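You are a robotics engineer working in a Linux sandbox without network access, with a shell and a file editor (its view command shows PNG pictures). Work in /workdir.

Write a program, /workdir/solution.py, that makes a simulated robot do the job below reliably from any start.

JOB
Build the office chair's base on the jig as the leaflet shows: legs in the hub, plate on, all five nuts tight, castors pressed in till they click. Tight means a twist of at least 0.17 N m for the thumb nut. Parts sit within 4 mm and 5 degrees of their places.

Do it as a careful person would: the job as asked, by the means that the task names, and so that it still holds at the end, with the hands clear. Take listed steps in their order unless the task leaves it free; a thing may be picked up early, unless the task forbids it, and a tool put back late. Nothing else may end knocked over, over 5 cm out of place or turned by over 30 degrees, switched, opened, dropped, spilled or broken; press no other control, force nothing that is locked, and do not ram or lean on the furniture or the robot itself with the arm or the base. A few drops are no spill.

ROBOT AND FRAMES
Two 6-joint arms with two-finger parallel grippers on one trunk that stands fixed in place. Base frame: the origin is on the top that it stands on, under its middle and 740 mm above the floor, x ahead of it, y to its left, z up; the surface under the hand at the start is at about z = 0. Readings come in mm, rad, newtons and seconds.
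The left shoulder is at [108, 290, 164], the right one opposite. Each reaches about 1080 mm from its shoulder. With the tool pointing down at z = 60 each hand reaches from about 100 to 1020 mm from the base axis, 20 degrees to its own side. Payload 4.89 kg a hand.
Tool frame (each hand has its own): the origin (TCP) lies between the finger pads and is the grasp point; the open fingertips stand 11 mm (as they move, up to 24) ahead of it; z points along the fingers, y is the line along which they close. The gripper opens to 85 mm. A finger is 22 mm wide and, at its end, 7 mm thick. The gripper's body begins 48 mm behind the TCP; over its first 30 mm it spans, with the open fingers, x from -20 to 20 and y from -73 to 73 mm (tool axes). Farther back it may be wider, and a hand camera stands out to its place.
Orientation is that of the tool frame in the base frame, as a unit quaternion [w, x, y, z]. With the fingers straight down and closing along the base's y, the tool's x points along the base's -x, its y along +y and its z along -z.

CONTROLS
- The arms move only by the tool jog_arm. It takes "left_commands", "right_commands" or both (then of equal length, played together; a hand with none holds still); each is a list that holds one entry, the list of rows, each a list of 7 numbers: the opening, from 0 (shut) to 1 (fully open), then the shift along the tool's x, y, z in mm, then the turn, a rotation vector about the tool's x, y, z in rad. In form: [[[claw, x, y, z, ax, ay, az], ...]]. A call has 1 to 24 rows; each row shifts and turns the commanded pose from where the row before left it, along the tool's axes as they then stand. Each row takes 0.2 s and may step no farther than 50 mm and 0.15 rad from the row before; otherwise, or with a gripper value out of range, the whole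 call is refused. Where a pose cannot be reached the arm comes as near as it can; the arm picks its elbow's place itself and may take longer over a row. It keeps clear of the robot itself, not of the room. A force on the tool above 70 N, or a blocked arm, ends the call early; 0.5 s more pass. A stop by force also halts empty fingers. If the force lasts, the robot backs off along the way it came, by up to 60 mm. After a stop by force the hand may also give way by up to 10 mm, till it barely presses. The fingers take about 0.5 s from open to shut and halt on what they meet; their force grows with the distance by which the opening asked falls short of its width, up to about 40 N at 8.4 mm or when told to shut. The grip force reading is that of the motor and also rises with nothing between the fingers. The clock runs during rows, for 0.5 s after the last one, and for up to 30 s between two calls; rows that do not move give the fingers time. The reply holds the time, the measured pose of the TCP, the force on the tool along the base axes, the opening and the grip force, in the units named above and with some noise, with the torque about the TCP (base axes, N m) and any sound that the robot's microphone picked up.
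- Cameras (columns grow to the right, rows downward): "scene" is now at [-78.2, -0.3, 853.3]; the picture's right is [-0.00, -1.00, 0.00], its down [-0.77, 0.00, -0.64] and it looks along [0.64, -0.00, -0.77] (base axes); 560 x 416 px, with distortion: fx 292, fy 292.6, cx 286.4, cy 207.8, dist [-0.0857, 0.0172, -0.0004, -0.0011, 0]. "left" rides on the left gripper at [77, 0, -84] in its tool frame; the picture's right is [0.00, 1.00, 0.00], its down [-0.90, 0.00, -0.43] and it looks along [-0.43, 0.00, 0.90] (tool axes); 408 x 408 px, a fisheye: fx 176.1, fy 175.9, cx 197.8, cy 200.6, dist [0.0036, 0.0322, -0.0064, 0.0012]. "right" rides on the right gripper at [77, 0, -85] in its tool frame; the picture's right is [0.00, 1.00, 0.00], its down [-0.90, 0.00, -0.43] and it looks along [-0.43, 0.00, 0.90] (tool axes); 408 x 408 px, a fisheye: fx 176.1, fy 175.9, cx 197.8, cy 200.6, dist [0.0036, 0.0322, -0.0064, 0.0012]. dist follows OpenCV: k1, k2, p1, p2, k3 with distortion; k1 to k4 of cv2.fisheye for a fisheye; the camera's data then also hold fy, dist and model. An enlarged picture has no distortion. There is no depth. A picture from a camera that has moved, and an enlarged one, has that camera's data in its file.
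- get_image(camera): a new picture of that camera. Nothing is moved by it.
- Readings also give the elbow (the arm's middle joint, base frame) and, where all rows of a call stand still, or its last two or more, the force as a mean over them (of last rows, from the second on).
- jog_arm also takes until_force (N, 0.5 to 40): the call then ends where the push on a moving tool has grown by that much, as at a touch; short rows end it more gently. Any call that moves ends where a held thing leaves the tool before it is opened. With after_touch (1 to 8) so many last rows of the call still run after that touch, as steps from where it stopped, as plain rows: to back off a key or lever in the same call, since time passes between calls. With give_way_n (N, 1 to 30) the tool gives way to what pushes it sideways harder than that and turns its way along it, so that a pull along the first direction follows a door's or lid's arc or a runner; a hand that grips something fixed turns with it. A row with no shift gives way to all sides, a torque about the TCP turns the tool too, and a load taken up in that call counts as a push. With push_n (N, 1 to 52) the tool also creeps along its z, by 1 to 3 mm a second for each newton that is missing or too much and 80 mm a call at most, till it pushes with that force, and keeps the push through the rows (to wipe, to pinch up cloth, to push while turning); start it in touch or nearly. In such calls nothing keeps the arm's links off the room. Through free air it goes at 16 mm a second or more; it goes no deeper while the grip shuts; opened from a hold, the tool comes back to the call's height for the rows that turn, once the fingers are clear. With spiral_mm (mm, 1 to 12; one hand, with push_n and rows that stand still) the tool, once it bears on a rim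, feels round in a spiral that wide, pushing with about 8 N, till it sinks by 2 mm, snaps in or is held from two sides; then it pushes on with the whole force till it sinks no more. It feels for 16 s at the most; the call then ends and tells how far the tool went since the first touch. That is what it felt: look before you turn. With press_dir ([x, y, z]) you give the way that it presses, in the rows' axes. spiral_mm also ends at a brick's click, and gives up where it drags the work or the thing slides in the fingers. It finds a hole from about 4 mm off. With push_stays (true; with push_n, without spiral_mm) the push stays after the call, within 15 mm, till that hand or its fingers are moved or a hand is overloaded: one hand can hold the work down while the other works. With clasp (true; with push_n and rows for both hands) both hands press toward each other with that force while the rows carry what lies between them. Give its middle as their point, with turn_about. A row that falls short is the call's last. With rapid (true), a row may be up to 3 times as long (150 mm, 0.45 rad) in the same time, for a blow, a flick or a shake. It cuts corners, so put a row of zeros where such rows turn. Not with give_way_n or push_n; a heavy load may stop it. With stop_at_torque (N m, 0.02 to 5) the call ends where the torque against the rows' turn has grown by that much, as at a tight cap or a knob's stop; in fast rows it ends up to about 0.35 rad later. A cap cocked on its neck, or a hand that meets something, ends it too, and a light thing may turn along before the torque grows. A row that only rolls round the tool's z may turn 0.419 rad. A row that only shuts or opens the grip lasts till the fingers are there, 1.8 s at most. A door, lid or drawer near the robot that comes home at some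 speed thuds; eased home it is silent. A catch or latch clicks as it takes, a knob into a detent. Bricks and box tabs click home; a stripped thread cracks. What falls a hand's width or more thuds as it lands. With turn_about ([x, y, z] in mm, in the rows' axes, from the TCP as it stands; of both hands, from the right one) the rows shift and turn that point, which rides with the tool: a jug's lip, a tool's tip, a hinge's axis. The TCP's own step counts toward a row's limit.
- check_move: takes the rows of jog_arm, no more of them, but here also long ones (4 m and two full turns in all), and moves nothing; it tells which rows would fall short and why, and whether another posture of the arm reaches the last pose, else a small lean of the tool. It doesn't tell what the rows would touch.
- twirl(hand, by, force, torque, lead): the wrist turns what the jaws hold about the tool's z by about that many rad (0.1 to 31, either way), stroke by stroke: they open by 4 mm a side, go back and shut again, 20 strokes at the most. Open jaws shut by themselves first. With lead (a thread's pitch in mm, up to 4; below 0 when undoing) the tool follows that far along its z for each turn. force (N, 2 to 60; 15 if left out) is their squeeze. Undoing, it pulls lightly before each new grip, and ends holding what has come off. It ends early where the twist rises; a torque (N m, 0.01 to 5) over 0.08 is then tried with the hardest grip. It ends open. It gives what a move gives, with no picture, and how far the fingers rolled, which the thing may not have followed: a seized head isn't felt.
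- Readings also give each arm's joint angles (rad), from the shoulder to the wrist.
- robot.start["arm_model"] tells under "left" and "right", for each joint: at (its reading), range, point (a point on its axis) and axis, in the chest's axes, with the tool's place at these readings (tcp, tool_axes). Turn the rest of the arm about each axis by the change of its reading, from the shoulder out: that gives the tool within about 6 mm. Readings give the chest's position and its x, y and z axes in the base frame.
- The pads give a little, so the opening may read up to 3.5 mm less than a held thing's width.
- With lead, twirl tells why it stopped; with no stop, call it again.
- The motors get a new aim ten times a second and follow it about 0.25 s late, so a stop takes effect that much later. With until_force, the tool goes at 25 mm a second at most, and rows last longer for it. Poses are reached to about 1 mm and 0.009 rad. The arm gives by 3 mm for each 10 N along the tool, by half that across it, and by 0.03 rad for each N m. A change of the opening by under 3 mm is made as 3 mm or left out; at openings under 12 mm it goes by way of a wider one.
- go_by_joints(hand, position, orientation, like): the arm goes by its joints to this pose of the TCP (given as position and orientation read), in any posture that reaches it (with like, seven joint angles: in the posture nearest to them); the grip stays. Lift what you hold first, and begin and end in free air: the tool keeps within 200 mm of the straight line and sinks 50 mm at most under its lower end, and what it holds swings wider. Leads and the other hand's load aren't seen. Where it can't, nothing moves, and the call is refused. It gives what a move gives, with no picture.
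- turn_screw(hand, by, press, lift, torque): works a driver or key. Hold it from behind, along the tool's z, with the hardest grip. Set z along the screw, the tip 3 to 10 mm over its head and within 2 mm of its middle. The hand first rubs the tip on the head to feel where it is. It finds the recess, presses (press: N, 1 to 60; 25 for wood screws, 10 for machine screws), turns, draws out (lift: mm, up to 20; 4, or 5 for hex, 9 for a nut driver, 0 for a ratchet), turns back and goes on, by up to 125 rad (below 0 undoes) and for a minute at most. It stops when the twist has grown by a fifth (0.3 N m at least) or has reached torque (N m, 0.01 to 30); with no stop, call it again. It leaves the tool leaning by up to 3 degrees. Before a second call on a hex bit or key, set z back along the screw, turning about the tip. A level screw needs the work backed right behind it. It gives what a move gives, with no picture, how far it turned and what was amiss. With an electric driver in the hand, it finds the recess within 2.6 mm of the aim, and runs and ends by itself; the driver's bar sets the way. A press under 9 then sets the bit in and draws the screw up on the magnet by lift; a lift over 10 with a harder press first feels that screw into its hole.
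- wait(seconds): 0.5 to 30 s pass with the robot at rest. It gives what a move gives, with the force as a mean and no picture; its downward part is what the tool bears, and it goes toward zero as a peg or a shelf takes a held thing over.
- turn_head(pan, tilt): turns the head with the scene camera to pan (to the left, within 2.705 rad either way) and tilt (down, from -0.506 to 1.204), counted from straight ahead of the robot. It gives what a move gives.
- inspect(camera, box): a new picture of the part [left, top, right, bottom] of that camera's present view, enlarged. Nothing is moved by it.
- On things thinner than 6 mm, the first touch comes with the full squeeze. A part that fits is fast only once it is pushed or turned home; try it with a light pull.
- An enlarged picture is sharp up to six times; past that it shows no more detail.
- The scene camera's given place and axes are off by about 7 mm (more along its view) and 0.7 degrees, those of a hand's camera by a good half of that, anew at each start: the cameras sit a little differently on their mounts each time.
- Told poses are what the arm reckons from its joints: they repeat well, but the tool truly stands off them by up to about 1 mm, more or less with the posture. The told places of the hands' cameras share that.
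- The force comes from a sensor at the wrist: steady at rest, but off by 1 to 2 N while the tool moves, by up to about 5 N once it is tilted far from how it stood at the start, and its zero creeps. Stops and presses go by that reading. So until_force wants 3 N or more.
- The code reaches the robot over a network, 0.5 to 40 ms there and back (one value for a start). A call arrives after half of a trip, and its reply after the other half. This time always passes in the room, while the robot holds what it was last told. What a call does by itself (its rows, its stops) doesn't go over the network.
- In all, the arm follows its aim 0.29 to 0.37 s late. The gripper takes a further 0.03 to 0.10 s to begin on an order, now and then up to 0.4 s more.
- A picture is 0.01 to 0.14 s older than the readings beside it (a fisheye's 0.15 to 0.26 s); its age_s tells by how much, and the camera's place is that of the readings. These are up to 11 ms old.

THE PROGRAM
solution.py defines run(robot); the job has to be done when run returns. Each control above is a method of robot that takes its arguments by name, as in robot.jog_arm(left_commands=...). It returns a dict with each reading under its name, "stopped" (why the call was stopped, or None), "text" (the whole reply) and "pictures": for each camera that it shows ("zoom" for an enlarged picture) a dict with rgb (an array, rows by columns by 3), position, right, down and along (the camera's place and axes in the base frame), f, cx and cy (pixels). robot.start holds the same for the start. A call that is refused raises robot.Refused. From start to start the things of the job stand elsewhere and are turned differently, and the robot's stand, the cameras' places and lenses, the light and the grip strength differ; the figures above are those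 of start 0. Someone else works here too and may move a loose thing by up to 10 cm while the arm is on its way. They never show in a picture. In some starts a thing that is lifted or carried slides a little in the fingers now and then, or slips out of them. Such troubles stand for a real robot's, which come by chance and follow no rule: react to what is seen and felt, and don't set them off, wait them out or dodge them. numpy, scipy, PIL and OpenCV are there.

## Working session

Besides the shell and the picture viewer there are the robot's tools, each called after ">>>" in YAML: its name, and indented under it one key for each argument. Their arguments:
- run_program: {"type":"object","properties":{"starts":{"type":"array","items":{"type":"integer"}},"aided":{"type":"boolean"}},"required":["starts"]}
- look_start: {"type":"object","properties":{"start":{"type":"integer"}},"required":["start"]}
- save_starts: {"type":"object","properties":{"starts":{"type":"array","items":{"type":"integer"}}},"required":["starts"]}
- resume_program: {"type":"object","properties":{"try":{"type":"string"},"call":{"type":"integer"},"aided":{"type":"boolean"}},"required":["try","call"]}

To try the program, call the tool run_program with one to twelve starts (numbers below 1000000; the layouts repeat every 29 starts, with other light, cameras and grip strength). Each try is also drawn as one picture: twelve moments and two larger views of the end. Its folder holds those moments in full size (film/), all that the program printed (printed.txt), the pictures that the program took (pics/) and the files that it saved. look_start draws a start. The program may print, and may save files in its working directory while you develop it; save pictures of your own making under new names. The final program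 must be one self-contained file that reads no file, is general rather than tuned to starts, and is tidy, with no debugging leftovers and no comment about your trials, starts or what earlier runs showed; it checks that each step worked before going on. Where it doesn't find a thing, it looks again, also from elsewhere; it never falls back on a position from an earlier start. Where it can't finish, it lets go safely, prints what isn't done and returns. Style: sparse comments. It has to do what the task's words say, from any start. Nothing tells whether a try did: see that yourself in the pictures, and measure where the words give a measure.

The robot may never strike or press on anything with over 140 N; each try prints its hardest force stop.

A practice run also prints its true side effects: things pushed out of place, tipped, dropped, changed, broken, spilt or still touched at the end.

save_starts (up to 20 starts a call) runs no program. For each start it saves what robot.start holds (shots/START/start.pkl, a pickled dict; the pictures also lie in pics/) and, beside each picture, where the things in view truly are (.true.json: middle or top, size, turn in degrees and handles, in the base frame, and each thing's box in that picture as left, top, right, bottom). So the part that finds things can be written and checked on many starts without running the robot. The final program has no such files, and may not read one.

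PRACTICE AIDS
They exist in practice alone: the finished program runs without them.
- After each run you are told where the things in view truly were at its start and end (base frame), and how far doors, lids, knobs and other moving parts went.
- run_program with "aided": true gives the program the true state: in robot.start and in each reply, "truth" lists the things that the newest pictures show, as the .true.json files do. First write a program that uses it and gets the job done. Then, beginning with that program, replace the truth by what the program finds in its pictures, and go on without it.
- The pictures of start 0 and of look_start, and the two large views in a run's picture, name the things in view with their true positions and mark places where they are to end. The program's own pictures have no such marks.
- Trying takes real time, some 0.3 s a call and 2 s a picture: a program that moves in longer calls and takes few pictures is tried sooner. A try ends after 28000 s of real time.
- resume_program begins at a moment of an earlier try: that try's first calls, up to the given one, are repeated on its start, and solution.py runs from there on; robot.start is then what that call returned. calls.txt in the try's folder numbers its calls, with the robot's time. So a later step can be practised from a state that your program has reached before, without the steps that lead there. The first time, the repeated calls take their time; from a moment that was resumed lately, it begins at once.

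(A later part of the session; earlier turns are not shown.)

```bash
cd /workdir/dev; ls; wc -l src/*.py hooks.py build.py lib.py; cat src/a_geometry.py src/b_shapes.py src/c_models.py
```

```text
build.py
cal.py
cal10L.npy
cal10R.npy
e1.py
e10.py
e11.py
e12.py
e2.py
e3.py
e4.py
e5.py
e6.py
e7.py
e8.py
e9.py
f1.py
f2.py
f3.py
geo.py
hooks.py
leaflets.pkl
lf.py
lib.py
mk_layouts.py
mont.py
shapes_fit.py
src
src_v1
t1.py
t10.py
t11.py
t12.py
t2.py
t3.py
t4.py
t5.py
t6.py
t7.py
t8.py
t9.py
x0.py
   79 src/a_geometry.py
  101 src/b_shapes.py
  127 src/c_models.py
  198 src/d_vision.py
  260 src/e_arm.py
  203 src/f_bench.py
   96 src/g_grasps.py
   64 src/h_job.py
   44 hooks.py
   10 build.py
   73 lib.py
 1255 total
"""Builds the office chair's base on the jig: legs, clamp plate, thumb nuts, castors.

Lengths are in mm and poses are 4 x 4 matrices in the robot's base frame. Parts are found by fitting
edge models to the pictures, and every grasp and path is checked against a model of the bench.
"""
import itertools
from collections import namedtuple
from dataclasses import dataclass

import cv2
import numpy as np
from scipy.optimize import least_squares
from scipy.spatial import ConvexHull
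from scipy.spatial.transform import Rotation


class Trouble(Exception):
    """A step did not work."""


# ---------------------------------------------------------------- geometry

def shift(x=0.0, y=0.0, z=0.0):
    pose = np.eye(4)
    pose[:3, 3] = x, y, z
    return pose


def turn(axis, degrees):
    i, j = {"x": (1, 2), "y": (2, 0), "z": (0, 1)}[axis]
    c, s = np.cos(np.radians(degrees)), np.sin(np.radians(degrees))
    pose = np.eye(4)
    pose[i, i], pose[i, j], pose[j, i], pose[j, j] = c, -s, s, c
    return pose


def frame(position, rotation):
    pose = shift(*position)
    pose[:3, :3] = rotation
    return pose


def twist(vector):
    return frame(vector[:3], Rotation.from_rotvec(vector[3:]).as_matrix())


def untwist(pose):
    return np.r_[pose[:3, 3], Rotation.from_matrix(pose[:3, :3]).as_rotvec()]


def carry(pose, points):
    """Points (n, 3) moved by a pose, or by each of a stack of poses."""
    points = np.asarray(points, float)
    moved = points @ np.swapaxes(pose[..., :3, :3], -1, -2)
    return moved + (pose[..., :3, 3] if points.ndim == 1 else pose[..., None, :3, 3])


def unit(vector):
    vector = np.asarray(vector, float)
    return vector / np.maximum(np.linalg.norm(vector, axis=-1, keepdims=True), 1e-9)


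def heading(pose):
    return np.degrees(np.arctan2(pose[1, 0], pose[0, 0]))


def lean(pose):
    return np.degrees(np.arccos(np.clip(pose[..., 2, 2], -1, 1)))


def apart(a, b):
    """Distance and angle in degrees between two poses."""
    step = untwist(inv(a) @ b)
    return np.linalg.norm(step[:3]), np.degrees(np.linalg.norm(step[3:]))


inv = np.linalg.inv
norm = np.linalg.norm
DOWN = turn("y", 180)


# ---------------------------------------------------------------- shapes

def box(x, y, z):
    return np.array(list(itertools.product(x, y, z)), float)


def circle(centre, axis, radius, angles):
    """Points on a circle about a coordinate axis, with their outward directions."""
    k = "xyz".index(axis)
    outward = np.zeros((len(angles), 3))
    outward[:, (k + 1) % 3], outward[:, (k + 2) % 3] = np.cos(np.radians(angles)), np.sin(np.radians(angles))
    return np.asarray(centre, float) + radius * outward, outward


def drum(centre, axis, radius, ends, sides=16):
    along = np.eye(3)["xyz".index(axis)]
    rim = circle(centre, axis, radius, np.arange(sides) * 360 / sides)[0]
    return np.vstack([rim + end * along for end in ends])


class Shape:
    """Convex solids for hiding and clearance, and the edges that show in a picture."""

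    def __init__(self, spacing=4.0):
        self.spacing = spacing
        self.solids, self.tubes = [], []
        self.corners, self.edges = np.zeros((0, 3)), np.zeros((0, 9))

    def solid(self, points):
        hull = ConvexHull(points)
        self.solids.append((np.unique(hull.equations.round(5), axis=0), hull.min_bound, hull.max_bound))
        self.corners = np.vstack([self.corners, hull.points[hull.vertices]])
        self.centre = (self.corners.min(0) + self.corners.max(0)) / 2
        self.radius = norm(self.corners - self.centre, axis=1).max()
        return self

    def _samples(self, a, b):
        count = max(1, round(norm(b - a) / self.spacing))
        points = a + (b - a) * ((np.arange(count) + 0.5) / count)[:, None]
        return np.c_[points, np.tile(unit(b - a), (count, 1)), np.zeros((count, 3))]

    def line(self, *points, bright=(0, 0, 0)):
        """bright points to the lighter side where that is known."""
        points = np.array(points, float)
        rows = np.vstack([self._samples(a, b) for a, b in zip(points, points[1:])])
        rows[:, 6:] = bright
        self.edges = np.vstack([self.edges, rows])

    def ring(self, centre, axis, radius, span=(0, 360), bright=0):
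        """bright is 1 where the outside is known to be the lighter side, -1 for the inside."""
        turns = (span[1] - span[0]) / 360
        count = round(turns * max(12, 2 * np.pi * radius / self.spacing))
        points, outward = circle(centre, axis, radius, span[0] + 360 * turns * (np.arange(count) + 0.5) / count)
        tangents = np.cross(np.eye(3)["xyz".index(axis)], outward)
        self.edges = np.vstack([self.edges, np.c_[points, tangents, bright * outward]])

    def tube(self, a, b, radius):
        self.tubes.append((self._samples(np.array(a, float), np.array(b, float)), radius))

    def skin(self):
        """Points on the surface, as balls of no size."""
        points = np.vstack([self.corners[::1 + len(self.corners) // 60], self.edges[::1 + len(self.edges) // 60, :3]])
        return np.c_[points, np.zeros(len(points))]

    def hides(self, points, eye, skin=0.5):
        rays = eye - points
        hidden = np.zeros(len(points), bool)
        for planes, _, _ in self.solids:
            height = points @ planes[:, :3].T + planes[:, 3] + skin
            rate = rays @ planes[:, :3].T + 1e-9
            crossing = -height / rate
            enter = np.where(rate < 0, crossing, 0).max(1).clip(0)
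            hidden |= enter < np.where(rate > 0, crossing, 1).min(1).clip(None, 1)
        return hidden

    def outline(self, eye):
        """Rows of point, tangent and lighter side for the edges seen from eye, in the shape's frame."""
        rows = [self.edges]
        for samples, radius in self.tubes:
            sight = eye - samples[0, :3]
            sight -= samples[0, 3:6] * (sight @ samples[0, 3:6])
            cosine = min(radius / max(norm(sight), 1e-6), 1.0)
            for side in (-1, 1):
                offset = cosine * unit(sight) + side * np.sqrt(1 - cosine ** 2) * np.cross(samples[0, 3:6], unit(sight))
                rows.append(samples + np.r_[radius * offset, np.zeros(6)])
        rows = np.vstack(rows)
        return rows[~self.hides(rows[:, :3], eye)]

    def distance(self, points, reach):
        """A lower bound of the distance to the surface, below zero inside; looked at up to reach."""
        distance = np.full(len(points), np.inf)
        near = np.flatnonzero(norm(points - self.centre, axis=1) < self.radius + reach)
        for planes, low, high in self.solids:
            outside = norm(np.maximum(low - points[near], points[near] - high).clip(0), axis=1)
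            close = outside < reach[near]
            gap = (points[near[close]] @ planes[:, :3].T + planes[:, 3]).max(1)
            gap = np.where(gap > 0, np.maximum(gap, outside[close]), gap)
            distance[near[close]] = np.minimum(distance[near[close]], gap)
        return distance


# ---------------------------------------------------------------- the parts and the bench

FIFTHS = [turn("z", 72 * k) for k in range(5)]
HUB_TOP = 62.0
STUD = turn("z", 36) @ shift(57.3)
SOCKET = shift(253.1, 0, 20.7)
AXLE = np.array([20.0, 0.0, 35.0])


def leg_shape():
    """In the hub's frame, as mounted along x."""
    shape = Shape(5)
    cuts = [(38.8, 18.5, 0, -39), (75.8, 12, 0, -39), (93.3, 24, 1.9, -29.4), (240.8, 17.75, 13.3, -5.1)]
    for pair in zip(cuts, cuts[1:]):
        shape.solid(np.vstack([box([x], [-half, half], [top, foot]) for x, half, top, foot in pair]))
    socket = SOCKET[:3, 3]
    shape.solid(drum(socket, "z", 17.8, (-25, 0)))
    shape.ring(socket, "z", 17.8)
    shape.ring(socket, "z", 5.6, bright=1)
    shape.tube(socket - (0, 0, 20), socket, 17.8)
    shape.line((38.8, -18.5, 0), (38.8, 18.5, 0))

    def deck(x, y):
        return x, y, np.interp(x, (93.3, 240.8), (1.9, 13.3))

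    for side in (-1, 1):
        shape.line(*[(x, side * half, top) for x, half, top, _ in cuts])
        shape.line(*[(x, side * half, foot) for x, half, _, foot in cuts])
        shape.line((38.8, side * 18.5, 0), (38.8, side * 18.5, -39))
        shape.line(deck(98.2, side * 15), deck(228.3, side * 15), bright=(0, side, 0))
        for near in 98.2 + 33.08 * np.arange(4):
            far = near + 30.88
            shape.line(deck(near, side * 2), deck(near, side * 13), bright=(-1, 0, 0))
            shape.line(deck(far, side * 2), deck(far, side * 13), bright=(1, 0, 0))
    return shape


def plate_shape():
    shape = Shape(5)
    shape.solid(drum((0, 0, 0), "z", 74, (0, 3), 30)).solid(drum((0, 0, 0), "z", 28, (3, 17)))
    shape.ring((0, 0, 3), "z", 74)
    shape.ring((0, 0, 17), "z", 28)
    shape.ring((0, 0, 17), "z", 25)
    for fifth in FIFTHS:
        shape.ring(carry(fifth @ STUD, (0, 0, 3)), "z", 3.5)
    return shape


def nut_shape():
    shape = Shape(2)
    shape.solid(drum((0, 0, 0), "z", 11.6, (9.5, 21))).solid(drum((0, 0, 0), "z", 6.7, (0, 9.5)))
    angles = np.arange(33) * 360 / 32
    lobes = circle((0, 0, 0), "z", 11.75 + 0.55 * np.cos(np.radians(8 * angles))[:, None], angles)[0]
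    for height in (9.5, 21):
        shape.line(*(lobes + (0, 0, height)))
    shape.ring((0, 0, 0), "z", 6.7)
    shape.tube((0, 0, 0), (0, 0, 9.5), 6.7)
    return shape


def castor_shape():
    """From the collar's seat, z toward the wheels and y along their axle."""
    shape = Shape(3)
    hood = circle(AXLE, "y", 28.5, np.linspace(93, 242, 7))[0]
    for side in (-1, 1):
        across = np.array([0, side, 0])
        shape.solid(np.vstack([drum(AXLE, "y", 25, (12 * side, 17 * side), 20), drum(AXLE, "y", 23.2, (7.4 * side, 24 * side), 20)]))
        shape.ring(AXLE + 24 * across, "y", 23.3, bright=-1)
        shape.ring(AXLE + 24 * across, "y", 17.6, bright=1)
        shape.ring(AXLE + 22 * across, "y", 28.5, (93, 242))
        shape.ring(AXLE + 7.4 * across, "y", 23.1, (-80, 80))
    shape.solid(np.vstack([hood + (0, 22, 0), hood - (0, 22, 0)]))
    for end in hood[[0, -1]]:
        shape.line(end - (0, 22, 0), end + (0, 22, 0))
    shape.solid(drum((0, 0, 0), "z", 5.5, (-22, 0), 10)).solid(drum((0, 0, 0), "z", 8.4, (0, 33), 10))
    shape.tube((0, 0, -19), (0, 0, 0), 5.5)
    shape.tube((0, 0, 2), (0, 0, 33), 8.3)
    for height, radius in ((-22, 3.8), (2, 8.3), (33, 8.3)):
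        shape.ring((0, 0, height), "z", radius)
    return shape


def hub_shape():
    """From the middle of its top."""
    shape = Shape(4)
    shape.solid(drum((0, 0, 0), "z", 74, (-HUB_TOP, -40), 20))
    shape.solid(np.vstack([carry(fifth, box([38.3], [-19.2, 19.2], [-40, 0])) for fifth in FIFTHS]))
    shape.ring((0, 0, -3.8), "z", 23.1)
    for k, fifth in enumerate(FIFTHS):
        shape.line(*carry(fifth, [(72.8, -13.3, 0), (38.3, -19.2, 0), (38.3, 19.2, 0), (72.8, 13.3, 0)]))
        shape.ring((0, 0, 0), "z", 74, (72 * k + 10.4, 72 * k + 61.6))
        wedge = np.vstack([circle((0, 0, 0), "z", 74, np.linspace(10.4, 61.6, 5))[0],
                           circle((0, 0, 0), "z", 42.8, [26.6, 45.4])[0]])
        shape.solid(carry(fifth, np.vstack([wedge, wedge - (0, 0, 40)])))
        shape.solid(carry(fifth @ STUD, drum((0, 0, 0), "z", 3, (0, 10), 6)))
    return shape


def jig_shape():
    """The board, its five blocks and the strip beside it, from the table under the hub."""
    shape = Shape(12)
    shape.solid(np.vstack([carry(fifth, box([-218], [-150, 150], [0, 12])) for fifth in FIFTHS]))
    for fifth in FIFTHS:
        shape.solid(carry(fifth, box([206, 241], [-20, 20], [12, 47])))
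        shape.line(*carry(fifth, [(-218, -140, 12), (-218, 140, 12)]))
    return shape.solid(box([-223, 156], [316, 354], [0, 28.5]))


def leaflet_shape():
    """The leaflet on its stand, from the middle of its lower edge."""
    shape = Shape(14)
    shape.solid(np.vstack([box([0, -3], [-210, 210], [4]), box([-151, -154], [-210, 210], [263])]))
    shape.solid(box([-190, 0], [-210, 210], [0, 4]))
    shape.line((0, -210, 4), (-151, -210, 263), (-151, 210, 263), (0, 210, 4), (0, -210, 4))
    shape.line((-20, -210, 4), (-190, -210, 4), (-190, 210, 4), (-20, 210, 4))
    for side in (-131, 131):
        shape.solid(np.vstack([box([-180, 0], [side - 1, side + 1], [4]), box([-122], [side - 1, side + 1], [205])]))
        shape.line((-40, side + np.sign(side), 4), (-180, side + np.sign(side), 4))
    return shape


LEG, PLATE, NUT, CASTOR = leg_shape(), plate_shape(), nut_shape(), castor_shape()
HUB, JIG, LEAFLET = hub_shape(), jig_shape(), leaflet_shape()
ROOM = Shape().solid(box([-2000, 2000], [-2000, 2000], [-100, 0])).solid(box([-2000, 2000], [-900, -630], [0, 2000]))
MAST = Shape().solid(box([-160, 20], [-60, 60], [0, 950]))
```

```bash
cd /workdir/dev; cat src/d_vision.py
```

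```text
# ---------------------------------------------------------------- seeing

@dataclass(eq=False)
class Thing:
    shape: Shape
    pose: np.ndarray
    loose: bool = False

    @property
    def centre(self):
        return carry(self.pose, self.shape.centre)

    def hides(self, points, eye, skin=0.5):
        rays = unit(eye - points)
        near = norm(np.cross(self.centre - points, rays), axis=1) < self.shape.radius + abs(skin)
        local = inv(self.pose)
        near[near] = self.shape.hides(carry(local, points[near]), carry(local, eye), skin)
        return near


class Picture:
    def __init__(self, data, mount, balls):
        """mount corrects the camera's told pose; balls (x, y, z, radius) stand for the robot."""
        self.data, self.mount = data, mount
        self.told = frame(data["position"], np.transpose([data["right"], data["down"], data["along"]]))
        self.balls = balls[norm(balls[:, :3] - self.eye, axis=1) > balls[:, 3] + 15]
        self.tones = np.sqrt(data["rgb"].astype(np.float32) / 255)
        self.blurred = {}

    @property
    def eye(self):
        return (self.told @ self.mount)[:3, 3]

    def project(self, points, nudge=np.eye(4)):
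        data, pose = self.data, self.told @ self.mount @ nudge
        x, y, z = np.moveaxis((points - pose[:3, 3]) @ pose[:3, :3], -1, 0)
        if data.get("model") == "fisheye":
            radius = np.hypot(x, y) + 1e-9
            angle = np.arctan2(radius, z)
            gain = angle * np.polyval([*data["dist"][3::-1], 1], np.minimum(angle, 1.6) ** 2) / radius
        else:
            gain = 1 / np.maximum(z, 1e-3)
            if data.get("model"):
                gain *= np.polyval([*data["dist"][1::-1], 1], np.minimum((x * x + y * y) * gain ** 2, 2))
        return np.stack([data["cx"] + data["f"] * gain * x, data["cy"] + data.get("fy", data["f"]) * gain * y], -1)

    def scale(self, point):
        """Pixels to the millimetre."""
        return self.data["f"] / norm(point - self.eye)

    def frames(self, pixels):
        inside = np.all((pixels > 4) & (pixels < np.array(self.tones.shape[1::-1]) - 5), axis=-1)
        if self.data.get("model") == "fisheye":
            inside &= norm(pixels - (self.data["cx"], self.data["cy"]), axis=-1) < 0.46 * len(self.tones)
        return inside

    def shows(self, points, scenery=(), skin=0.5):
        shown = self.frames(self.project(points))
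        rays, toward = points[shown] - self.eye, self.balls[:, :3] - self.eye
        depth = np.clip(unit(rays) @ toward.T, 0, norm(rays, axis=1)[:, None])
        miss = (toward ** 2).sum(1) - 2 * depth * (unit(rays) @ toward.T) + depth ** 2
        shown[shown] = np.all(miss > (self.balls[:, 3] + 2) ** 2, axis=1)
        for thing in scenery:
            shown[shown] = ~thing.hides(points[shown], self.eye, skin)
        return shown

    def smooth(self, grain):
        """The blurred picture and the noise of a difference across that grain."""
        if grain not in self.blurred:
            image = cv2.GaussianBlur(self.tones, (0, 0), 0.8 * grain)
            noise = np.percentile(norm(image[::3, 2 * grain:] - image[::3, :-2 * grain], axis=2), 30)
            self.blurred[grain] = image, noise
        return self.blurred[grain]

    def edges(self, shape, pose, scenery):
        """The shape's edge rows that this picture should show, in the shape's frame."""
        rows = shape.outline(carry(inv(pose), self.eye))
        return rows[self.shows(carry(pose, rows[:, :3]), scenery)]

    def trace(self, rows, pose):
        """Pixels of edge rows, the direction across each, and whether that is known to be the lighter side."""
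        pixels = self.project(carry(pose, rows[:, :3]))
        along = unit(self.project(carry(pose, rows[:, :3] + 0.1 * rows[:, 3:6])) - pixels)
        across = along[:, ::-1] * (-1, 1)
        lighter = ((self.project(carry(pose, rows[:, :3] + 0.1 * rows[:, 6:])) - pixels) * across).sum(1)
        return pixels, across * np.where(lighter < 0, -1, 1)[:, None], np.any(rows[:, 6:], axis=1)


def sample(image, pixels):
    pixels = pixels.astype(np.float32)
    return cv2.remap(image, pixels[..., 0], pixels[..., 1], cv2.INTER_CUBIC, borderMode=cv2.BORDER_REPLICATE)


def match(picture, rows, pose, window):
    """For each edge row the likeliest edge within window pixels: its place, the way across it and its weight."""
    pixels, across, sided = picture.trace(rows, pose)
    grain = max(1, round(window / 5))
    image, noise = picture.smooth(grain)
    steps = np.arange(-window - grain, window + 1.1 * grain, grain / 4)
    probes = pixels[:, None] + steps[:, None] * across[:, None]
    profile = np.mean([sample(image, probes + k * grain * across[:, None, ::-1] * (-1, 1)) for k in (-2, -1, 0, 1, 2)], axis=0)
    change, steps = profile[:, 8:] - profile[:, :-8], steps[5:-5]
    strength = norm(change, axis=2) * ((change.sum(2) > 0) | ~sided[:, None])
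    before, middle, after = strength[:, :-2], strength[:, 1:-1], strength[:, 2:]
    peaks = (middle - 1.5 * noise - 0.005).clip(0) * (middle >= before) * (middle > after)
    best = np.arange(len(rows)), np.argmax(np.sqrt(peaks) * np.exp(-(steps / window) ** 2), axis=1)
    vertex = (before - after)[best] / np.minimum(2 * (before - 2 * middle + after)[best], -1e-6)
    offset = steps[best[1]] + grain / 4 * vertex.clip(-1, 1)
    return pixels + offset[:, None] * across, across, (peaks[best] / 0.03).clip(0, 1)


Fit = namedtuple("Fit", "pose share evidence")


def likeliest(fits):
    return max(fits, key=lambda found: found.evidence)


def fit(shape, pose, pictures, slack, windows=(5, 3, 1.5, 0.8), scenery=(), pivot=None, mount_slack=None):
    """Lays the shape's edges onto the pictures; gives the pose and how well the edges are met.

    slack is how far the pose may be off about the pivot (mm and degrees). With mount_slack the pictures' mount
    is corrected as well.
    """
    pivot = shift(*carry(pose, shape.centre)) if pivot is None else pivot
    slack = np.r_[slack, [] if mount_slack is None else mount_slack]
    slack = np.where(np.arange(len(slack)) % 6 < 3, slack, np.radians(slack))
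    numbers, start = np.zeros(len(slack)), inv(pivot) @ pose

    def misses(numbers):
        now = pivot @ twist(numbers[:6] * slack[:6]) @ start
        nudge = np.eye(4) if mount_slack is None else twist(numbers[6:] * slack[6:])
        return np.concatenate([((picture.project(carry(now, rows[:, :3]), nudge) - found) * across).sum(1)
                               for picture, rows, found, across, _, _ in views])

    for window in windows:
        views = []
        for picture in pictures:
            rows = picture.edges(shape, pose, scenery)
            if len(rows) >= 12:
                scale = picture.scale(pivot[:3, 3])
                width = max(2.0, window * scale)
                views.append((picture, rows, *match(picture, rows, pose, width),
                              np.tile([width, 0.3 + 0.15 * scale, min(1.0, 30 / len(rows))], (len(rows), 1))))
        if not views:
            return Fit(pose, 0.0, -np.inf)
        weights = np.concatenate([view[4] for view in views])
        width, error, share = np.vstack([view[5] for view in views]).T
        for _ in range(3):
            miss = misses(numbers)
            slopes = np.transpose([(misses(numbers + 1e-3 * step) - miss) / 1e-3 for step in np.eye(len(slack))])
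            trust = weights * share / error ** 2 / (1 + (3 * miss / width) ** 2)
            numbers -= np.linalg.solve(slopes.T * trust @ slopes + np.eye(len(slack)), slopes.T * trust @ miss + numbers)
        pose = pivot @ twist(numbers[:6] * slack[:6]) @ start
        if mount_slack is not None:
            for picture in pictures:
                picture.mount = picture.mount @ twist(numbers[6:] * slack[6:])
            miss, numbers[6:] = misses(np.r_[numbers[:6], np.zeros(6)]), 0
        else:
            miss = misses(numbers)
    met = np.sqrt(weights) * (abs(miss) < 2 * error)
    return Fit(pose, float(met.mean()), float((met - 0.45).sum() - (numbers ** 2).sum()))


def search(shape, poses, pictures, span, step, scenery=(), count=4):
    """The best few of these poses, each tried at level offsets of up to span."""
    ticks = np.arange(-span, span + step / 2, step)
    offsets = box(ticks, ticks, [0])
    scores, counts = np.zeros((len(poses), len(offsets))), np.zeros((len(poses), len(offsets)))
    ways = circle((0, 0, 0), "z", 1, np.arange(16) * 22.5)[1][:, :2].astype(np.float32)
    for picture in pictures:
        reach = max(1, round(0.7 * step * picture.scale(carry(poses[0], shape.centre))))
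        image, noise = picture.smooth(max(1, reach // 3))
        slope = np.stack([cv2.Sobel(image.sum(2), cv2.CV_32F, *order) for order in ((1, 0), (0, 1))], -1) * max(1, reach // 3) / 7
        size = norm(slope, axis=2, keepdims=True) + 1e-6
        answer = np.sqrt(((size - 2 * noise - 0.005) / 0.1).clip(0, 1)) * (slope @ ways.T / size).clip(0) ** 8
        answer = cv2.dilate(answer, cv2.getStructuringElement(cv2.MORPH_ELLIPSE, (2 * reach + 1,) * 2))
        answer = np.dstack([answer, np.maximum(answer, np.roll(answer, 8, axis=2))]) - 0.7 * answer.mean(2, keepdims=True)
        for k, pose in enumerate(poses):
            rows = picture.edges(shape, pose, scenery) if span < shape.radius / 2 else shape.outline(carry(inv(pose), picture.eye))
            rows = rows[::1 + len(rows) // 150]
            _, across, sided = picture.trace(rows, pose)
            pixels = picture.project(carry(pose, rows[:, :3]) + offsets[:, None]).round()
            inside = picture.frames(pixels)
            u, v = np.moveaxis((pixels * inside[..., None]).astype(int), -1, 0)
            scores[k] += (answer[v, u, np.argmax(across @ ways.T, axis=1) + 16 * ~sided] * inside).sum(1)
            counts[k] += inside.sum(1)
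    scores /= counts + 0.2 * counts.max() + 1
    best = []
    for index in np.argsort(-scores, axis=None)[:400]:
        k, j = divmod(index, len(offsets))
        pose = shift(*offsets[j]) @ poses[k]
        if len(best) < count and all(norm(carry(pose, shape.corners) - carry(other, shape.corners), axis=1).max() > 3 * step
                                     for other in best):
            best.append(pose)
    return best
```

```bash
cd /workdir/dev; cat src/e_arm.py
```

```text
# ---------------------------------------------------------------- the arms

TOOL_LENGTH = 242.0
JOINT_LOW = np.array([-2.2, -1.2, 0.3, 0.25, 0.4, -2.95])
JOINT_HIGH = np.array([1.5, 1.7, 2.65, 2.9, np.pi - 0.4, 2.95])
HOME = (-0.05, -0.35, 1.75, 1.4, np.pi / 2, 0)
CAMERA = frame((77, 0, -84.5), [[0, -0.9026, -0.4305], [1, 0, 0], [0, -0.4305, 0.9026]])


def fingertip(width):
    """How far the fingertips stand ahead of the TCP at an opening."""
    return np.sqrt(57.15 ** 2 - (width / 2 - 4.9) ** 2) - 32


def hand_balls(width):
    """The gripper and its camera as balls (x, y, z, radius) in the tool frame."""
    half, tip = width / 2, fingertip(width)
    finger = [(x, half + 3.7, tip - z, 3.7) for x in (-7.5, 0, 7.5) for z in (3.5, 10, 17, 24, 31)]
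    finger += [(x, half + y, tip - z, r) for x in (-6, 6) for y, z, r in ((10, 38, 8), (17, 45, 9), (24, 52, 10))]
    finger += [(0, 0.55 * half + 30, tip - 72, 21), (0, 0.3 * half + 12, -68, 21), (0, 42, -92, 24)]
    body = [(0, 0, -105, 42), (0, 0, -145, 46), (0, 0, -190, 46), (80, 0, -100, 28), (55, 0, -130, 28), (-55, 0, -140, 32)]
    return np.vstack([finger, np.array(finger) * (1, -1, 1, 1), body])


def spin(axis, angles):
    return Rotation.from_rotvec(np.outer(angles, np.eye(3)["xyz".index(axis)])).as_matrix()


class Linkage:
    """One arm's kinematics. The left arm is the mirror image of the right."""

    def __init__(self, side):
        self.mirror = np.diag([1.0, -1.0 if side == "left" else 1.0, 1.0, 1.0])
        self.shoulder = np.array([60.0, -420.0, 164.0])

    def _points(self, q):
        def out(angle, length):
            return length * np.c_[np.sin(angle), 0 * angle, np.cos(angle)]
        elbow = out(q[:, 1], 425)
        wrist = elbow + out(q[:, 1] + q[:, 2], 392)
        return elbow, wrist, wrist + out(q[:, 1] + q[:, 2] - q[:, 3] + np.pi / 2, 100) + (0, 134, 0)

    def forward(self, q):
        swing = spin("z", q[:, 0])
        poses = np.tile(np.eye(4), (len(q), 1, 1))
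        poses[:, :3, :3] = (swing @ spin("y", q[:, 1] + q[:, 2] - q[:, 3]) @ spin("x", np.pi / 2 - q[:, 4])
                            @ DOWN[:3, :3] @ spin("z", q[:, 5]))
        poses[:, :3, 3] = self.shoulder + (swing @ self._points(q)[2][..., None])[..., 0] + TOOL_LENGTH * poses[:, :3, 2]
        return self.mirror @ poses @ self.mirror

    def solve(self, poses):
        """Joint angles for a stack of tool poses, and which of them lie within the joints' ranges."""
        poses = self.mirror @ poses @ self.mirror
        x, y, z = (poses[:, :3, 3] - TOOL_LENGTH * poses[:, :3, 2] - self.shoulder).T
        radius = np.maximum(np.hypot(x, y), 135)
        q1 = np.arctan2(y, x) - np.arcsin(134 / radius)
        local = spin("z", -q1) @ poses[:, :3, :3]
        pitch, roll = np.arctan2(-local[:, 0, 2], -local[:, 2, 2]), np.arcsin(np.clip(-local[:, 1, 2], -1, 1))
        out, up = np.sqrt(radius ** 2 - 134 ** 2) - 100 * np.cos(pitch), z + 100 * np.sin(pitch)
        q3 = np.arccos(np.clip((out ** 2 + up ** 2 - 425 ** 2 - 392 ** 2) / (2 * 425 * 392), -1, 1))
        q2 = np.arctan2(out, up) - np.arctan2(392 * np.sin(q3), 425 + 392 * np.cos(q3))
        rest = DOWN[:3, :3] @ spin("x", roll) @ spin("y", -pitch) @ local
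        q = np.c_[q1, q2, q3, q2 + q3 - pitch, np.pi / 2 + roll, np.arctan2(rest[:, 1, 0], rest[:, 0, 0])]
        return q, np.all((q > JOINT_LOW) & (q < JOINT_HIGH), axis=1)

    def balls(self, q):
        """The links as balls (x, y, z, radius), for a stack of joint angles."""
        elbow, wrist, hand = self._points(q)
        y = np.array([0, 1, 0])
        links = [(k * elbow + 138 * y, 52) for k in np.linspace(0.3, 0.9, 9)]
        links += [(elbow + k * y, 60) for k in (20, 85, 150)]
        links += [(elbow + k * (wrist - elbow) + 7 * y, 42) for k in np.linspace(0.15, 0.9, 7)]
        links += [(wrist + k * y, 46) for k in (-10, 60, 134)] + [(hand, 50), (1.5 * hand - 0.5 * (wrist + 134 * y), 42)]
        centres = np.stack([centre for centre, _ in links], 1) @ np.swapaxes(spin("z", q[:, 0]), 1, 2) + self.shoulder
        return np.dstack([carry(self.mirror, centres), np.tile([radius for _, radius in links], (len(q), 1))])


def placed(pose, balls):
    centres = carry(pose, balls[:, :3])
    return np.concatenate([centres, np.broadcast_to(balls[:, 3:], (*centres.shape[:-1], 1))], -1)


def gap(balls, things, most=25.0):
    """How far each ball is from the nearest thing, up to most."""
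    gaps = np.full(len(balls), most)
    reach = balls[:, 3] + most
    for thing in things:
        corners = carry(thing.pose, thing.shape.corners)
        near = np.flatnonzero(balls[:, 2] - reach < corners[:, 2].max())
        for k in (1, 0):
            near = near[abs(balls[near, k] - balls[near, k].clip(corners[:, k].min(), corners[:, k].max())) < reach[near]]
        if len(near):
            distance = thing.shape.distance(carry(inv(thing.pose), balls[near, :3]), reach[near])
            gaps[near] = np.minimum(gaps[near], distance - balls[near, 3])
    return gaps


def between(a, b, shares):
    step = untwist(inv(a) @ b)
    return np.array([a @ twist(share * step) for share in shares])


class Arm(Linkage):
    """Moves one arm, and knows what it holds."""

    def __init__(self, bench, side):
        super().__init__(side)
        self.bench, self.side = bench, side
        self.aim, self.claw = self.pose, 1.0
        self.mount = np.eye(4)
        self.load, self.hold, self.grasp = None, None, None

    def read(self, name):
        return self.bench.reading[f"{self.side}_{name}"]

    @property
    def pose(self):
        w, x, y, z = self.read("orientation")
        return frame(self.read("position"), Rotation.from_quat([x, y, z, w]).as_matrix())

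    @property
    def joints(self):
        return np.delete(self.read("joint angles"), 2)

    @property
    def width(self):
        return float(np.clip(self.read("gripper_width"), 0, 85))

    @property
    def holding(self):
        return self.load is not None and self.width > self.grasp.width / 2

    @property
    def other(self):
        return next(arm for arm in self.bench.arms if arm is not self)

    def body(self):
        return np.vstack([self.balls(self.joints[None])[0], placed(self.pose, hand_balls(self.width))])

    def clearance(self, poses, width, things, load=None, most=25.0):
        """The least gap at each tool pose, the links' gaps counting half; minus infinity where it is out of reach."""
        q, reached = self.solve(poses)
        hand = hand_balls(width) if load is None else np.vstack([hand_balls(width), load])
        gaps = np.where(reached, most, -np.inf)
        for balls, share in ((self.balls(q[reached]), 0.5), (placed(poses[reached], hand), 1.0)):
            found = share * gap(balls.reshape(-1, 4), things, most / share)
            gaps[reached] = np.minimum(gaps[reached], found.reshape(balls.shape[:2]).min(1))
        return gaps

    def jog(self, poses, rest=0, **options):
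        """Plays one row to each pose and then some rows at rest; gives the reason if it was stopped."""
        poses = [self.aim, *poses]
        poses += [poses[-1]] * rest
        rows = [[self.claw, *map(float, untwist(inv(a) @ b))] for a, b in zip(poses, poses[1:])]
        for first in range(0, len(rows), 24):
            stopped = self.bench.call("jog_arm", **{f"{self.side}_commands": [rows[first:first + 24]]}, **options)["stopped"]
            if stopped:
                break
        distance, angle = apart(poses[-1], self.pose)
        astray = stopped or "push_n" in options or distance > 2.5 or angle > 1.2
        self.aim = self.pose if astray else between(poses[-1], self.pose, [0.5])[0]
        return stopped

    def line(self, goal, stride=20.0, rest=0, **options):
        distance, angle = apart(self.aim, goal)
        count = int(max(distance / stride, angle / 5)) + 1
        return self.jog(between(self.aim, goal, np.arange(1, count + 1) / count), rest, **options)

    def press(self, force, **options):
        """Pushes straight down."""
        return self.jog([], rest=6, push_n=force, press_dir=[-float(value) for value in self.aim[2, :3]], **options)

    def grip(self, width):
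        self.claw = float(np.clip(width / 85, 0, 1))
        self.jog([], rest=1)

    def route(self, goal):
        """Tool poses for a clear way to the goal."""
        things = [thing for thing in self.bench.things if thing is not self.load]
        load = None if self.load is None else placed(self.hold, self.load.shape.skin())
        width = max(self.width, 85 * self.claw)
        start, end = self.solve(np.array([self.aim, goal]))[0]
        raise_arm = np.array([0, -1, 0, -1, 0, 0])
        ways = [[start + a * raise_arm, end + b * raise_arm] for a, b in sorted(
            itertools.product((0, 0.08, 0.18, 0.32, 0.5), repeat=2), key=sum)]
        chance = np.random.default_rng(0)
        ways += [[start + 0.1 * raise_arm, (start + end) / 2 + 0.3 * raise_arm + chance.normal(0, 0.35, 6), end + 0.1 * raise_arm]
                 for _ in range(40)]
        best, best_score = None, -np.inf
        for way in ways:
            rows = [self._stretch(a, b) for a, b in zip([start, *way], [*way, end]) if abs(a - b).max() > 1e-6]
            dense = self.forward(np.vstack([start[None], *[fine for fine, _ in rows]]))
            gaps = self.clearance(dense, width, things, load)
            gone = np.r_[0, np.cumsum(norm(np.diff(dense[:, :3, 3], axis=0), axis=1))]
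            wanted = np.minimum(18, np.minimum(gaps[0] + 0.15 * gone, gaps[-1] + 0.15 * (gone[-1] - gone)) - 1)
            score = np.min(gaps - wanted) if gaps.min() >= min(gaps[0], gaps[-1], 6) - 2 and gaps.min() > -np.inf else -np.inf
            if score > best_score:
                best, best_score = [pose for _, coarse in rows for pose in self.forward(coarse)], score
            if score >= 0:
                break
        if best is None:
            raise Trouble(f"the {self.side} arm has no clear way")
        return best

    def _stretch(self, a, b):
        """Joint angles from a to b: close together for checking, and one to a row, eased at both ends."""
        poses = self.forward(np.linspace(a, b, 21))
        steps = np.array([apart(first, second) for first, second in zip(poses, poses[1:])]).max(0) * 20
        size = max(steps[0] / (32 if self.load else 42), steps[1] / 7.5, abs(a - b).max() / 0.16)
        count = int(size) + 3
        pace = np.minimum(1, np.minimum(np.arange(count) + 1, count - np.arange(count)) / 2.5)
        return np.linspace(a, b, int(3 * size) + 3)[1:], a + np.outer(np.cumsum(pace) / pace.sum(), b - a)

    def travel(self, goal):
        """Through free air to the goal, and to rest there."""
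        self.other.make_way()
        stopped = self.jog(self.route(goal), rest=2)
        if not stopped and apart(self.aim, goal)[0] > 0.5:
            stopped = self.line(goal, rest=2)
        if stopped:
            raise Trouble(f"the {self.side} arm was stopped: {stopped}")

    def make_way(self):
        home = self.forward(np.array([HOME]))[0]
        if apart(self.pose, home)[0] > 30 and self.jog(self.route(home)):
            raise Trouble(f"the {self.side} arm could not make way")

    def regard(self, point, distance, tilt=0, unlike=None):
        """Brings the camera this far from the point, at about this tilt, and from another side than unlike."""
        views = [(a, t, r, d) for t in (0, 15, 30, 45) for a in range(0, 360 if t else 1, 45)
                 for r in range(0, 360, 45) for d in (1, 1.3, 1.7)]
        poses = np.array([shift(*point) @ turn("z", a) @ turn("y", t) @ turn("z", r) @ DOWN @ shift(-77, 0, 84.5 - d * distance)
                          for a, t, r, d in views])
        eyes = carry(poses, CAMERA[:3, 3])
        tilts, distances = np.array(views)[:, [1, 3]].T
        costs = norm((self.solve(poses)[0] - self.joints) * (2, 2, 2, 1, 1, 0.6), axis=1) + abs(tilts - tilt) / 12 + 6 * distances
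        if unlike is not None:
            costs += 100 * (unit(eyes - point) @ unit(unlike - point) > np.cos(np.radians(24)))
        costs[self.clearance(poses, 85, self.bench.things) < 12] = np.inf
        for k in np.argsort(costs)[:np.sum(costs < np.inf)]:
            if not any(thing.hides(point[None] + (0, 0, 25), eyes[k])[0] for thing in self.bench.things if thing.shape is LEAFLET):
                self.claw = 1.0
                return self.travel(poses[k])
        raise Trouble(f"the {self.side} camera cannot be brought there")

    def picture(self, point=None, radius=0.0):
        """The hand camera's whole view, or the part around a point, enlarged."""
        if point is None:
            data = self.bench.call("get_image", camera=self.side)["pictures"][self.side]
        else:
            lens = self.bench.lenses[self.side]
            x, y, z = carry(inv(self.pose @ CAMERA @ self.mount), point)
            middle = (lens["cx"], lens["cy"]) + lens["f"] * np.arctan2(np.hypot(x, y), z) * unit([x, y])
            half = np.clip(lens["f"] * np.arctan(radius / norm([x, y, z])), 34, 130)
            middle = middle.clip(half, len(lens["rgb"]) - half)
            corners = [int(value) for value in np.r_[middle - half, middle + half]]
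            data = self.bench.call("inspect", camera=self.side, box=corners)["pictures"]["zoom"]
        return Picture(data, self.mount, self.bench.body())
```

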